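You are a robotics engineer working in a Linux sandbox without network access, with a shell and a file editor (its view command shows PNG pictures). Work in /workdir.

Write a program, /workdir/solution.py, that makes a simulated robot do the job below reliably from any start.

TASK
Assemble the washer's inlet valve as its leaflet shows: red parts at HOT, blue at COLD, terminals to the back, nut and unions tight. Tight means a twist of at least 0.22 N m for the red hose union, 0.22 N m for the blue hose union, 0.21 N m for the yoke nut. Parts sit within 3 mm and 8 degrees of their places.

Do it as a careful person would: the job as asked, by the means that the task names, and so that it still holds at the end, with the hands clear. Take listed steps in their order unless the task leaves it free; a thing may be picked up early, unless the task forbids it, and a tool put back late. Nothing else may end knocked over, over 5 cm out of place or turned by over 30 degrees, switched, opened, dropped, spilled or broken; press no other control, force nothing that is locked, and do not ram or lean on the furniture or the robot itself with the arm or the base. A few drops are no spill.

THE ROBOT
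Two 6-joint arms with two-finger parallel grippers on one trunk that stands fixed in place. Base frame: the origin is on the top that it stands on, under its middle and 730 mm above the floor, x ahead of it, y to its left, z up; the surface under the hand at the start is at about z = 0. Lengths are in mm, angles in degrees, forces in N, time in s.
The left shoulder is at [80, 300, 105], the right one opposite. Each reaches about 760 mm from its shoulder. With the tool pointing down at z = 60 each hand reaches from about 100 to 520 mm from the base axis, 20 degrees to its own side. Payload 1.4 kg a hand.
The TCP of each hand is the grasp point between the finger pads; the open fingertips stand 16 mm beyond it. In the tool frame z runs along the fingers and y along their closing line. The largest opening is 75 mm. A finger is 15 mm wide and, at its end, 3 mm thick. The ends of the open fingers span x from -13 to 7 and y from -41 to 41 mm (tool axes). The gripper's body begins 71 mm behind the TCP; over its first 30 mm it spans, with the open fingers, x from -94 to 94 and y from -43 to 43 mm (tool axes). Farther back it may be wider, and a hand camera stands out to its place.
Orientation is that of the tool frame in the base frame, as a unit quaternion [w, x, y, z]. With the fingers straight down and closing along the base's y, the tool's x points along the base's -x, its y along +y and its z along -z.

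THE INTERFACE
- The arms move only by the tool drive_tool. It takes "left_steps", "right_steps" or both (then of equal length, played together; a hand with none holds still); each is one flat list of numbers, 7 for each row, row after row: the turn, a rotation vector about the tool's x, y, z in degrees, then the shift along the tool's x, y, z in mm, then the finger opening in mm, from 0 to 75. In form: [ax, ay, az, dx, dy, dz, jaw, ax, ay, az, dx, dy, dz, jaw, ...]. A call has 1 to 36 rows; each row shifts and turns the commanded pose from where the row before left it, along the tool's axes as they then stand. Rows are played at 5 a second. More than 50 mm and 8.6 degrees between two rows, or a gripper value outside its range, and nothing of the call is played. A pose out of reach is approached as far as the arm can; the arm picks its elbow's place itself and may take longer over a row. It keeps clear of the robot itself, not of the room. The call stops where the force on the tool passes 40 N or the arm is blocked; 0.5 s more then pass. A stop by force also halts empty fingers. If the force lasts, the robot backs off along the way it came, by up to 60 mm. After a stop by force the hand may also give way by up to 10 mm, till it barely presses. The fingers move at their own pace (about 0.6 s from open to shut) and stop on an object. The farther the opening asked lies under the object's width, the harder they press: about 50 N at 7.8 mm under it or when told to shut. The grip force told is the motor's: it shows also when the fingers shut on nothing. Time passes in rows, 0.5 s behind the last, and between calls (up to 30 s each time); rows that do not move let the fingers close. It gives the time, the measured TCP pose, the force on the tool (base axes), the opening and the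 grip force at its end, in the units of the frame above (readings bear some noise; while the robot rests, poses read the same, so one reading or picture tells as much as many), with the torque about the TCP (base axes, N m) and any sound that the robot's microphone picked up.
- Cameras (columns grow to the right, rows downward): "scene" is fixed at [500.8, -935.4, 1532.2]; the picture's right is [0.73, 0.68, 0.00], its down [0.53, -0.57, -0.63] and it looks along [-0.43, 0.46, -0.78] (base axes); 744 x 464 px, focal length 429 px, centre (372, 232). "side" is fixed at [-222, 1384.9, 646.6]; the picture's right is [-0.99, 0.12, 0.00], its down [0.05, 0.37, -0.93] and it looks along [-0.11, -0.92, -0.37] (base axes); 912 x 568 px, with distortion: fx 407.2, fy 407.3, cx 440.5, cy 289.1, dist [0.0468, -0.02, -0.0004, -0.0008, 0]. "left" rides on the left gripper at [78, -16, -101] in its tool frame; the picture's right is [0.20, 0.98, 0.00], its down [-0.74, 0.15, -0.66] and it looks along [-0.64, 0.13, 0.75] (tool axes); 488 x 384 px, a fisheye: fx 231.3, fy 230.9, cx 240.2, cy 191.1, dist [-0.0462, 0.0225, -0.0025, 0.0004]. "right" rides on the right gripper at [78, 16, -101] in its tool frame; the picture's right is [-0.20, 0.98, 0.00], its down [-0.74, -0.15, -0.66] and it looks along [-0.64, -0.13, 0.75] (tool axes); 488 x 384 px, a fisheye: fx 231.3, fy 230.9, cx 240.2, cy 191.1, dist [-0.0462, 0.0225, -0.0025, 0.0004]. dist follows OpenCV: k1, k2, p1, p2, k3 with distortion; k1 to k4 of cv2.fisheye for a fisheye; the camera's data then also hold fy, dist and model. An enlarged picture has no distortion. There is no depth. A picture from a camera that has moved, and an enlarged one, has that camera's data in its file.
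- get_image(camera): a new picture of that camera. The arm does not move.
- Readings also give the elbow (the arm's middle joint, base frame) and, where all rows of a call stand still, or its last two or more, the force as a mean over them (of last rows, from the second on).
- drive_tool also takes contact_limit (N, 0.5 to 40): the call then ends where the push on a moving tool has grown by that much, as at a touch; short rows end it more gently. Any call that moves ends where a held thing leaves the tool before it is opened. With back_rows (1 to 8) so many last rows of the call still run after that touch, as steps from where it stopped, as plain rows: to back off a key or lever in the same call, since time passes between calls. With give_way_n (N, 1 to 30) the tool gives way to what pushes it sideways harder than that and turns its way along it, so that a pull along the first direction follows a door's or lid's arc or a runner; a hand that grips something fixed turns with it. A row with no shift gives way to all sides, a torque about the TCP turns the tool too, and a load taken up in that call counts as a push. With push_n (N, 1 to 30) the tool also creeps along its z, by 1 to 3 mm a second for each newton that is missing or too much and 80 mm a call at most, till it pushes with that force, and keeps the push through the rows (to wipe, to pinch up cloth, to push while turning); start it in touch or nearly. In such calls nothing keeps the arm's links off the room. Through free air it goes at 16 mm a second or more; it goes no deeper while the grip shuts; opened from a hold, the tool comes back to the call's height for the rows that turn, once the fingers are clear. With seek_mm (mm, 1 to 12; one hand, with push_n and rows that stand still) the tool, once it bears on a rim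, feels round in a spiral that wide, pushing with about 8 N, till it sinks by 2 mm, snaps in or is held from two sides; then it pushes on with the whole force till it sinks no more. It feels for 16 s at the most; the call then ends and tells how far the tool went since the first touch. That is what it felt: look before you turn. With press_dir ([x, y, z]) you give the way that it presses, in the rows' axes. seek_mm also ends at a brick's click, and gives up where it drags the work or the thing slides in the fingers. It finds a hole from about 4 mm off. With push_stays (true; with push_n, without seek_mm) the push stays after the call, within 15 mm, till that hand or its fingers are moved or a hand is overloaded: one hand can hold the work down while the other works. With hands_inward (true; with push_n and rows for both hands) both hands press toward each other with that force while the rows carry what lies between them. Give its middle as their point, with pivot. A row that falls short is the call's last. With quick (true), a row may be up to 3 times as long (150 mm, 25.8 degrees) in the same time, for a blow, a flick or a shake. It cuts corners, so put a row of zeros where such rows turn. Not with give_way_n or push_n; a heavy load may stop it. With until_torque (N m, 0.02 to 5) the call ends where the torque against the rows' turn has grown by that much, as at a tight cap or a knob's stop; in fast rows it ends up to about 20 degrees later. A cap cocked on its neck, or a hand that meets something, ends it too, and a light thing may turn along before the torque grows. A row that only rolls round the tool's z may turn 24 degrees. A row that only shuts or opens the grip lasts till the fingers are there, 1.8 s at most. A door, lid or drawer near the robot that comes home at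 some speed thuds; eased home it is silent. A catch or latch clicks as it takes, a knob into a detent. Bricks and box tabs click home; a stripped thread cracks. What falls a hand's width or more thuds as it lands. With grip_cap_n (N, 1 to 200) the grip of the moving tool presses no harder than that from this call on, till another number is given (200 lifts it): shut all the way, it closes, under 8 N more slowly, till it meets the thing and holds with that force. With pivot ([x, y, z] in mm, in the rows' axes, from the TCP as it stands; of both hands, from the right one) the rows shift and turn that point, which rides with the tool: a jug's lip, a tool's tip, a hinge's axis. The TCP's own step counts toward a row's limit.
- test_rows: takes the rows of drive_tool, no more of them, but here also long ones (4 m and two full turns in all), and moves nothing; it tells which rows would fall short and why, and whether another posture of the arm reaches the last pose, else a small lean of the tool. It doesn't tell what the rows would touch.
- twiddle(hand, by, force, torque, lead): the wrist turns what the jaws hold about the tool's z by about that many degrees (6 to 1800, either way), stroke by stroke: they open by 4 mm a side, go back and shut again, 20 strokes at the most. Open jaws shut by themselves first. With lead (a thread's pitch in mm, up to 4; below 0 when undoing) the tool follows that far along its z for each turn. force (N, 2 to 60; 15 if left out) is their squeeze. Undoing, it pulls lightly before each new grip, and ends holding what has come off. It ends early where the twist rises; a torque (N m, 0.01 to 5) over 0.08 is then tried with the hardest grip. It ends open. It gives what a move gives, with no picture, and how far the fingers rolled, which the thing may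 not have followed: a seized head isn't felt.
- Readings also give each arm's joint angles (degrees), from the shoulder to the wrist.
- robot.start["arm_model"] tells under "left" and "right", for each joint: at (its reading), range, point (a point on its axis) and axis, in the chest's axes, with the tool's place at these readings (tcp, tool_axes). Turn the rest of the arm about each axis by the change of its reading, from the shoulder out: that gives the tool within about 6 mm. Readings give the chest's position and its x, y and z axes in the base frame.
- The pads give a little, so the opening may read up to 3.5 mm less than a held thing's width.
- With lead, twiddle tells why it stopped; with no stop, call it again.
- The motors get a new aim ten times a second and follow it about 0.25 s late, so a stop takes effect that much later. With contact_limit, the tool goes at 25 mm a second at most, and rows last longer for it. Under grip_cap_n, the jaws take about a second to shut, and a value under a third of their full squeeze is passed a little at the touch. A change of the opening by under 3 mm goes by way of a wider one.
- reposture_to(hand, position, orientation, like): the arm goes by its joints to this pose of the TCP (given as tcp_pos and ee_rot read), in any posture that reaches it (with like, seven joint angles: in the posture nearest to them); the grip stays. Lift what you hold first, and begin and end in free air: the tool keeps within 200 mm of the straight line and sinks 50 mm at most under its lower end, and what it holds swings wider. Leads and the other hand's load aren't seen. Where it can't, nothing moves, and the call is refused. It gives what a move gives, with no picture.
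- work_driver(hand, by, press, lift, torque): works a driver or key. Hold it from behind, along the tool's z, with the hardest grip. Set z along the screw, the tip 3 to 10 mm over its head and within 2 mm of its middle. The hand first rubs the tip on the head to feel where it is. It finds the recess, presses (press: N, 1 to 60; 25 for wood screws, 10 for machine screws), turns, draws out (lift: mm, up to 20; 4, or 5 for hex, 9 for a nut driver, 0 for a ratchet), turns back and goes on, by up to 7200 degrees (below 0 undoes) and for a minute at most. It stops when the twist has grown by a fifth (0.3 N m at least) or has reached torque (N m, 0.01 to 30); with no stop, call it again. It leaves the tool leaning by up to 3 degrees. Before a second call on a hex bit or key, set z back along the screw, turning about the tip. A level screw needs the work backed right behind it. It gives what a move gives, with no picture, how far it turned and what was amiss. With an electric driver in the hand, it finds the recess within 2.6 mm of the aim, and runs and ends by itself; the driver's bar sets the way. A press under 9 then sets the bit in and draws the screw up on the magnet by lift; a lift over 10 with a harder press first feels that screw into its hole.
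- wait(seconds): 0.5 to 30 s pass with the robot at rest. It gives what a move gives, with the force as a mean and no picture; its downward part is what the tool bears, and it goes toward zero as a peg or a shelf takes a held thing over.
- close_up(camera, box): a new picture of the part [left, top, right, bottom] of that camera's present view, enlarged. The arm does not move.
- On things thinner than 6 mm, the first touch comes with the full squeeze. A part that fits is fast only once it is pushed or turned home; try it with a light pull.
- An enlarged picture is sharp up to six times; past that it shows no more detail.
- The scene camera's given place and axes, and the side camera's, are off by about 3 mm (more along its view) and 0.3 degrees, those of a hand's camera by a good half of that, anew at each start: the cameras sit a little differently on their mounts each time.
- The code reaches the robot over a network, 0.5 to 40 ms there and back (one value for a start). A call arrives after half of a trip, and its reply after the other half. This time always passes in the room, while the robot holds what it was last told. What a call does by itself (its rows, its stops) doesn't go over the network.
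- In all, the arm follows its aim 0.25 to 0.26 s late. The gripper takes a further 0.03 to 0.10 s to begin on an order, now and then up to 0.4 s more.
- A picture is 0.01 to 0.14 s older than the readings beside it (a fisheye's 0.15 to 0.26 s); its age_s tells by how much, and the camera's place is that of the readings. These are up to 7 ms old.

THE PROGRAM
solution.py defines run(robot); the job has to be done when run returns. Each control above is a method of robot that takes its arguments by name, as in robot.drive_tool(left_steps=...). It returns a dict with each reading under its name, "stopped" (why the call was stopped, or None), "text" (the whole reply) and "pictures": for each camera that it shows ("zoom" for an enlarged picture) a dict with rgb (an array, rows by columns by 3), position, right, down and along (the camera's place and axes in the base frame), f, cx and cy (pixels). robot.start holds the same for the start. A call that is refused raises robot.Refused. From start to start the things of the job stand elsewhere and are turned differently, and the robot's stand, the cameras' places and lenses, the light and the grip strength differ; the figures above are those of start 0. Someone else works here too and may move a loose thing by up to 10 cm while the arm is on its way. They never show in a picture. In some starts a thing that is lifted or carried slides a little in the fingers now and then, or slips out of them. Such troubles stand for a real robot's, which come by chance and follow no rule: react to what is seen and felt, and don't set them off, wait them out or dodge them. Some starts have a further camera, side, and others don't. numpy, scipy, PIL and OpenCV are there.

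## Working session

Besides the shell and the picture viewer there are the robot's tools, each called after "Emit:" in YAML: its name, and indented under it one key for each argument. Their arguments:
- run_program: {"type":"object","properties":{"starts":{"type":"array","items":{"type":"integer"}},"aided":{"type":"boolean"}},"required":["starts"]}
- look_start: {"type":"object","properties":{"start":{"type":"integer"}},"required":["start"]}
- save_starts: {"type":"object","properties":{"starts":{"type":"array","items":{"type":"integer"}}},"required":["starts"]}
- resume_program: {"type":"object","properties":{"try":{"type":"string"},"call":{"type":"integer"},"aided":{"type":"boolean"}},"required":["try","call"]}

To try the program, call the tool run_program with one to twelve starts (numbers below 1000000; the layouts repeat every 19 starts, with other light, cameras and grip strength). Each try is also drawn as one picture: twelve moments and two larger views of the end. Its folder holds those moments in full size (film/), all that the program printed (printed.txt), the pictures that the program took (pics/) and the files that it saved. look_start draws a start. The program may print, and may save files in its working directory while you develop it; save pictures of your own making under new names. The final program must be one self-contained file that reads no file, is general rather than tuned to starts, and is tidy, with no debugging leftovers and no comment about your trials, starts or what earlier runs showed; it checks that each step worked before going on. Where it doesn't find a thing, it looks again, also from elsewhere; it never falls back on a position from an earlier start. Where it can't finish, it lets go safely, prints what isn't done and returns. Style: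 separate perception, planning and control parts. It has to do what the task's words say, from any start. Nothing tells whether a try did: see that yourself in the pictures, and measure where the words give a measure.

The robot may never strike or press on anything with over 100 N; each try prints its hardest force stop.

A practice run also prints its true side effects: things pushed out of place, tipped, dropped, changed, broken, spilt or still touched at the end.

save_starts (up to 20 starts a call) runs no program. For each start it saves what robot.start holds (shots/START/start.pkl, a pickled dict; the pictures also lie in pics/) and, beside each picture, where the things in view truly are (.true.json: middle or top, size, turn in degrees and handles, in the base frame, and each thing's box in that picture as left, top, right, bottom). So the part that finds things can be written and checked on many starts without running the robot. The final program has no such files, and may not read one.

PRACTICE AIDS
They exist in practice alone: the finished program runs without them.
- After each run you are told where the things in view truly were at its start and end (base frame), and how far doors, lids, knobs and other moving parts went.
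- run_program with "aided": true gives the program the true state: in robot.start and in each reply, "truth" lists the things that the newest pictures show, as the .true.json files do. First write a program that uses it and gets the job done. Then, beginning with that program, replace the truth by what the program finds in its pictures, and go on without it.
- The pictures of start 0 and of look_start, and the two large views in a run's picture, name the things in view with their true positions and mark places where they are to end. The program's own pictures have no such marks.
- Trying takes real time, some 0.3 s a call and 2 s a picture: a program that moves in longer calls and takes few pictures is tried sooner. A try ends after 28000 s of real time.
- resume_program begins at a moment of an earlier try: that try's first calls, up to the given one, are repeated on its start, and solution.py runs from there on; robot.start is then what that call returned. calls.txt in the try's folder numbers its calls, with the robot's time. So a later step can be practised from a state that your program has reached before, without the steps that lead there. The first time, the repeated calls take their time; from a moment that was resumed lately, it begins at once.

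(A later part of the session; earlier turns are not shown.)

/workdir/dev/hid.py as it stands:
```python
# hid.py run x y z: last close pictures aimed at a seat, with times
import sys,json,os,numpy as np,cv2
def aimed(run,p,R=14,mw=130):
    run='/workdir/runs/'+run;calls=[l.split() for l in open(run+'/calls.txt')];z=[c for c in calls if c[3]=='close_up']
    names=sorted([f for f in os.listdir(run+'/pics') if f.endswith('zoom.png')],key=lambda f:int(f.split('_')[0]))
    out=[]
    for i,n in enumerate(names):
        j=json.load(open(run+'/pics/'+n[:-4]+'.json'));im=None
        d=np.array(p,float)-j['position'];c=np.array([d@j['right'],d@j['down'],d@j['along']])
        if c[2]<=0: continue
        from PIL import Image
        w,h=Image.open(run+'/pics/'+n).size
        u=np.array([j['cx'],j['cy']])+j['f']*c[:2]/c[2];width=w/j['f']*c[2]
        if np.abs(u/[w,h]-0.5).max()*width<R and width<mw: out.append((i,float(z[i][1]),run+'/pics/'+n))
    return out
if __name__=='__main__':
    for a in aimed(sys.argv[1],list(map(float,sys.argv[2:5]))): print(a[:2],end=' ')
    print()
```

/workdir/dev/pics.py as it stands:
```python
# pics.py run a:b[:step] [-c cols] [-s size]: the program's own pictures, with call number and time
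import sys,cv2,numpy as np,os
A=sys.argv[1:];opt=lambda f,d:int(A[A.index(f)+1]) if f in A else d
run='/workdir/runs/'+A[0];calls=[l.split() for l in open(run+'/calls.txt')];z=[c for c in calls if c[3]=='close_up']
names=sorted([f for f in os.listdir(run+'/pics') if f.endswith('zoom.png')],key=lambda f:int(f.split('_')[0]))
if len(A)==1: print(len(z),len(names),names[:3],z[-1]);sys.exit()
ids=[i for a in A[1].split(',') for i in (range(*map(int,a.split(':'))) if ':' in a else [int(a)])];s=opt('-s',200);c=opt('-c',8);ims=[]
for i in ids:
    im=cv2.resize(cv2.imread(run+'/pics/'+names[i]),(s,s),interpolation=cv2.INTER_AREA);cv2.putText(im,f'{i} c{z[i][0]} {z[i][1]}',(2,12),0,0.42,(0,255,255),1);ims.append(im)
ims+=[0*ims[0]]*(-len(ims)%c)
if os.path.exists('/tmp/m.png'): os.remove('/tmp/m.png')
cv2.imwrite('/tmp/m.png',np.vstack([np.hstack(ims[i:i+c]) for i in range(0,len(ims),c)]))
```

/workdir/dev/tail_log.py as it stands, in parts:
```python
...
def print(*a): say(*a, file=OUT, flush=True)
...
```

```bash
cd /workdir/dev; cat > hid2.py <<'E'
import sys,cv2,numpy as np,os
from hid import aimed
S={761:((449,80),(388,75)),762:((451,-22),(390,-26)),765:((400,30),(340,25)),769:((451,-19),(391,-24)),771:((450,-21),(390,-25)),773:((450,-120),(390,-125)),775:((450,-20),(390,-25)),776:((450,-21),(390,-25))}
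which=int(sys.argv[1]);rows=[];s=150;N=10
for st in ([761,765,771,773,775,776] if which==0 else [762,769,771,773,775,776]):
    a=aimed(f'052_start{st}',(*S[st][which],60 if which==0 else 70),R=float(sys.argv[2]),mw=170)
    if which==1: a=[x for x in a if x[1]>600]
    else: a=[x for x in a if x[1]>150]
    print(st,[(x[0],x[1]) for x in a])
    ims=[]
    for i,t,f in a[:N]:
        im=cv2.resize(cv2.imread(f),(s,s),interpolation=cv2.INTER_AREA);cv2.putText(im,f'{st} {i} {t:.0f}s',(2,12),0,0.42,(0,255,255),1);ims.append(im)
    ims+=[np.zeros((s,s,3),np.uint8)]*(N-len(ims));rows.append(np.hstack(ims))
cv2.imwrite(f'/tmp/hid{which}.png',np.vstack(rows))
E
python3 hid2.py 0 22; python3 hid2.py 1 22
```

```text
761 [(91, 194.2), (93, 201.0), (111, 261.5), (113, 261.8), (115, 269.2), (117, 272.6), (136, 339.5), (140, 349.3), (142, 352.0), (170, 497.9), (174, 507.8), (176, 512.8), (196, 593.9), (205, 617.5)]
765 [(93, 226.0), (95, 232.9), (97, 236.2), (113, 291.2), (115, 292.0), (117, 297.8), (119, 301.7), (137, 360.6), (141, 370.8), (143, 380.1), (145, 384.6), (165, 504.0), (169, 514.4), (171, 518.9), (184, 558.1)]
771 [(124, 331.8), (126, 336.8), (128, 339.1), (144, 392.2), (146, 392.5), (148, 399.1), (150, 411.7), (152, 414.5), (173, 496.1), (177, 503.3), (179, 511.5), (181, 514.8), (204, 635.7), (208, 643.7), (210, 647.2), (224, 686.9)]
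773 [(101, 228.0), (103, 234.0), (105, 237.3), (123, 295.7), (125, 296.0), (127, 302.1), (129, 305.3), (147, 367.0), (151, 376.1), (153, 384.3), (155, 387.1), (177, 531.8), (181, 541.6), (183, 546.2), (196, 589.1)]
775 [(95, 244.3), (97, 251.3), (99, 254.7), (118, 320.4), (120, 320.7), (122, 326.3), (124, 330.1), (147, 465.0), (151, 475.1), (153, 478.1), (176, 613.4), (180, 623.4), (182, 628.2), (201, 692.7), (217, 768.8)]
776 [(93, 203.3), (95, 210.3), (97, 213.4), (113, 265.2), (115, 265.5), (117, 272.6), (119, 275.5), (136, 339.0), (140, 348.7), (142, 352.2), (161, 425.6), (165, 436.2), (167, 440.5), (180, 476.7)]
762 [(221, 936.0), (223, 940.1), (225, 943.6), (249, 1028.2), (251, 1029.8), (253, 1035.3), (255, 1038.3), (280, 1249.5), (284, 1259.5), (286, 1270.0), (288, 1311.5), (290, 1352.3), (292, 1395.0)]
769 [(260, 1231.4), (262, 1237.4), (264, 1240.7), (281, 1297.5), (283, 1300.5), (285, 1305.0), (287, 1308.3), (314, 1534.0), (322, 1593.6), (324, 1630.1), (326, 1682.3)]
771 [(264, 1050.5), (266, 1054.8), (268, 1057.3), (291, 1142.6), (293, 1144.1), (295, 1147.8), (297, 1150.3), (320, 1342.0), (324, 1351.5), (326, 1361.3), (328, 1373.2), (330, 1411.6), (332, 1451.2), (334, 1509.2)]
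773 [(242, 1001.7), (244, 1007.0), (246, 1010.6), (271, 1080.6), (273, 1082.1), (275, 1087.4), (277, 1089.9), (301, 1307.7), (305, 1317.5), (307, 1328.1), (309, 1370.1), (311, 1408.0), (313, 1455.2)]
775 [(275, 1316.5), (277, 1321.6), (279, 1325.4), (301, 1392.2), (303, 1393.6), (305, 1398.2), (307, 1400.5), (309, 1405.9), (311, 1408.8), (341, 1694.5), (345, 1706.7), (347, 1722.4), (349, 1736.2), (351, 1776.4), (353, 1815.6), (355, 1862.5)]
776 [(219, 852.8), (221, 858.5), (223, 861.5), (243, 926.8), (245, 928.3), (247, 933.8), (249, 937.7), (271, 1140.2), (275, 1150.8), (277, 1160.7), (279, 1173.4), (281, 1217.4), (283, 1255.4), (285, 1302.4)]
```

View /tmp/hid0.png

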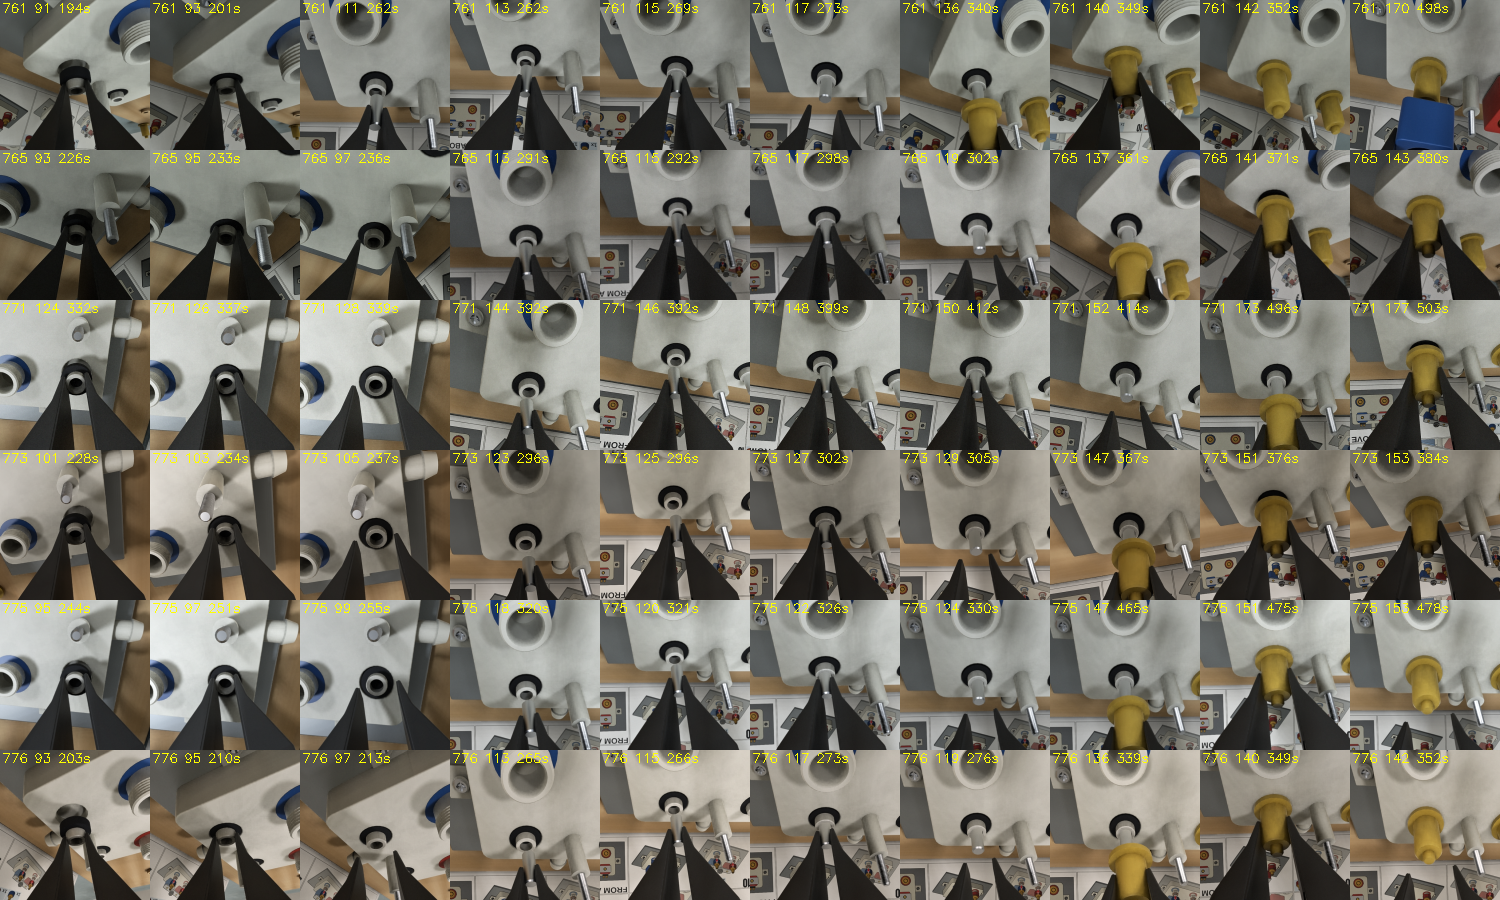

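View /tmp/hid1.png

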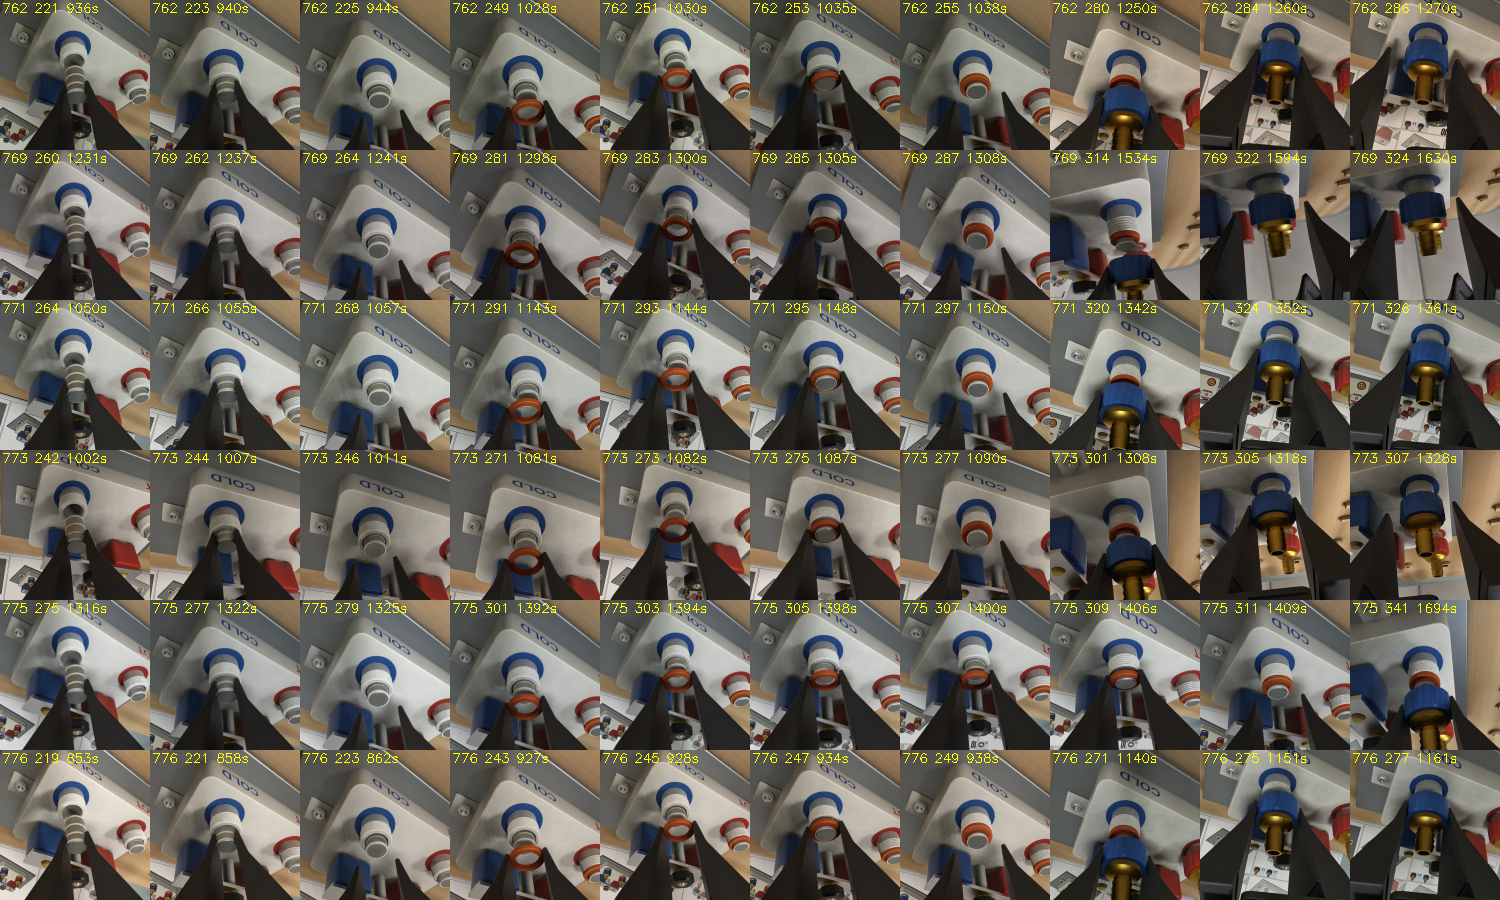

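```bash
cd /workdir; cmp solution.py runs/052_start778/solution.py && echo same; grep -n -i -E "#.*(trial|run |start [0-9]|earlier|tried|debug|todo)|import |print\(" solution.py; python3 dev/pics.py 052_start761 142:168,176:212 -c 11 -s 140; cp /tmp/m.png /tmp/m761.png; python3 dev/pics.py 052_start763
```

```text
same
1:from collections import Counter, namedtuple
2:from copy import copy
3:from functools import cached_property, lru_cache
4:from itertools import permutations
6:import cv2
7:import numpy as np
8:from scipy.optimize import least_squares
9:from scipy.spatial.transform import Rotation
2207:                print(f'{step.name}: {trouble}')
2339:                print(f'{arm.name} arm: {trouble}')
2341:        print('Not done: ' + ', '.join(undone) if undone else 'The valve is assembled.')
2349:        print(f'Stopped: {trouble}')
327 327 ['002_zoom.png', '004_zoom.png', '007_zoom.png'] ['994', '1571.3', 's', 'close_up']
```

View /tmp/m761.png

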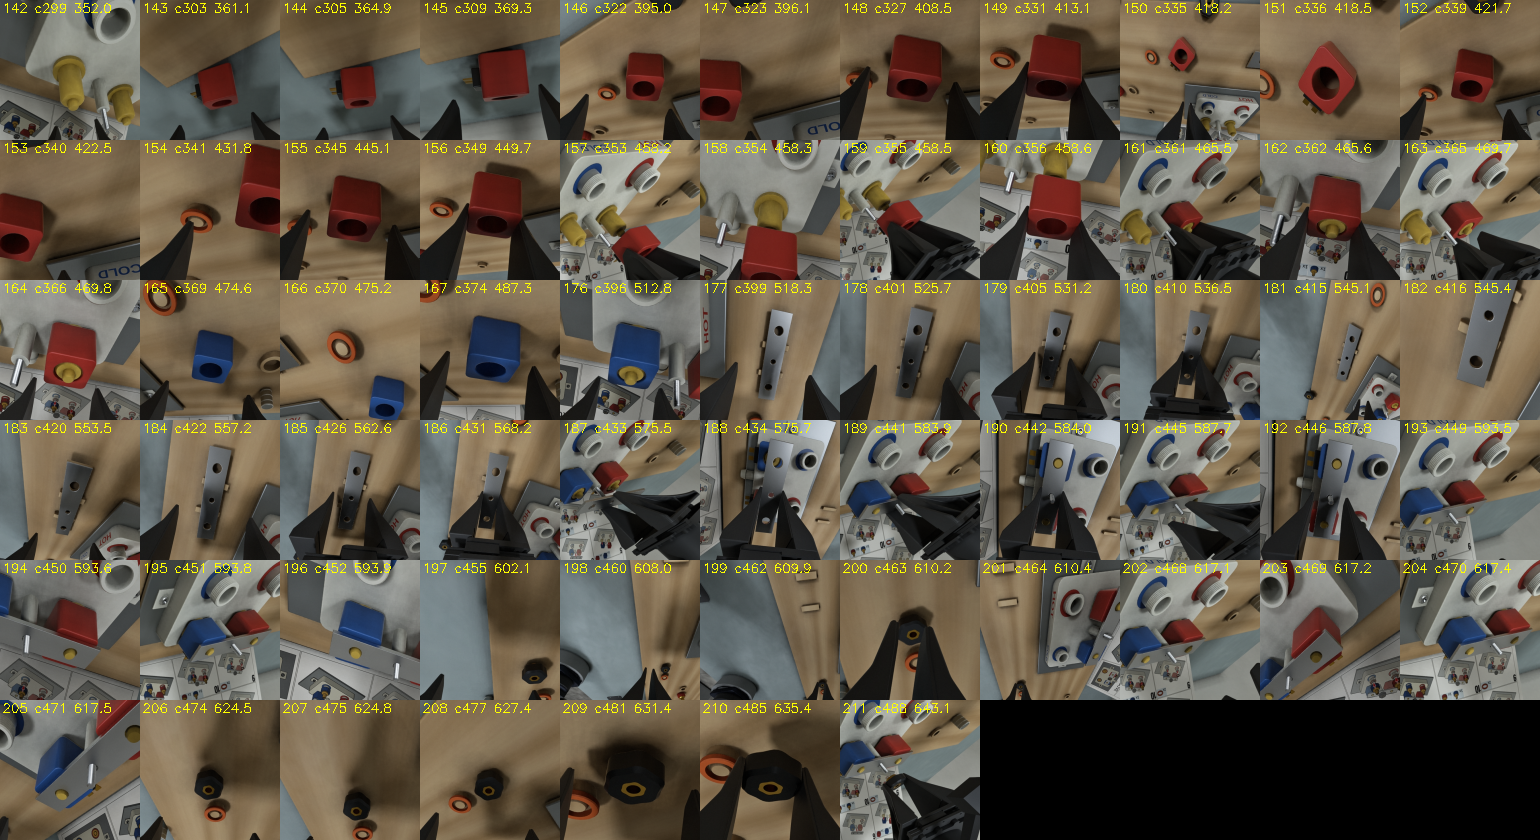

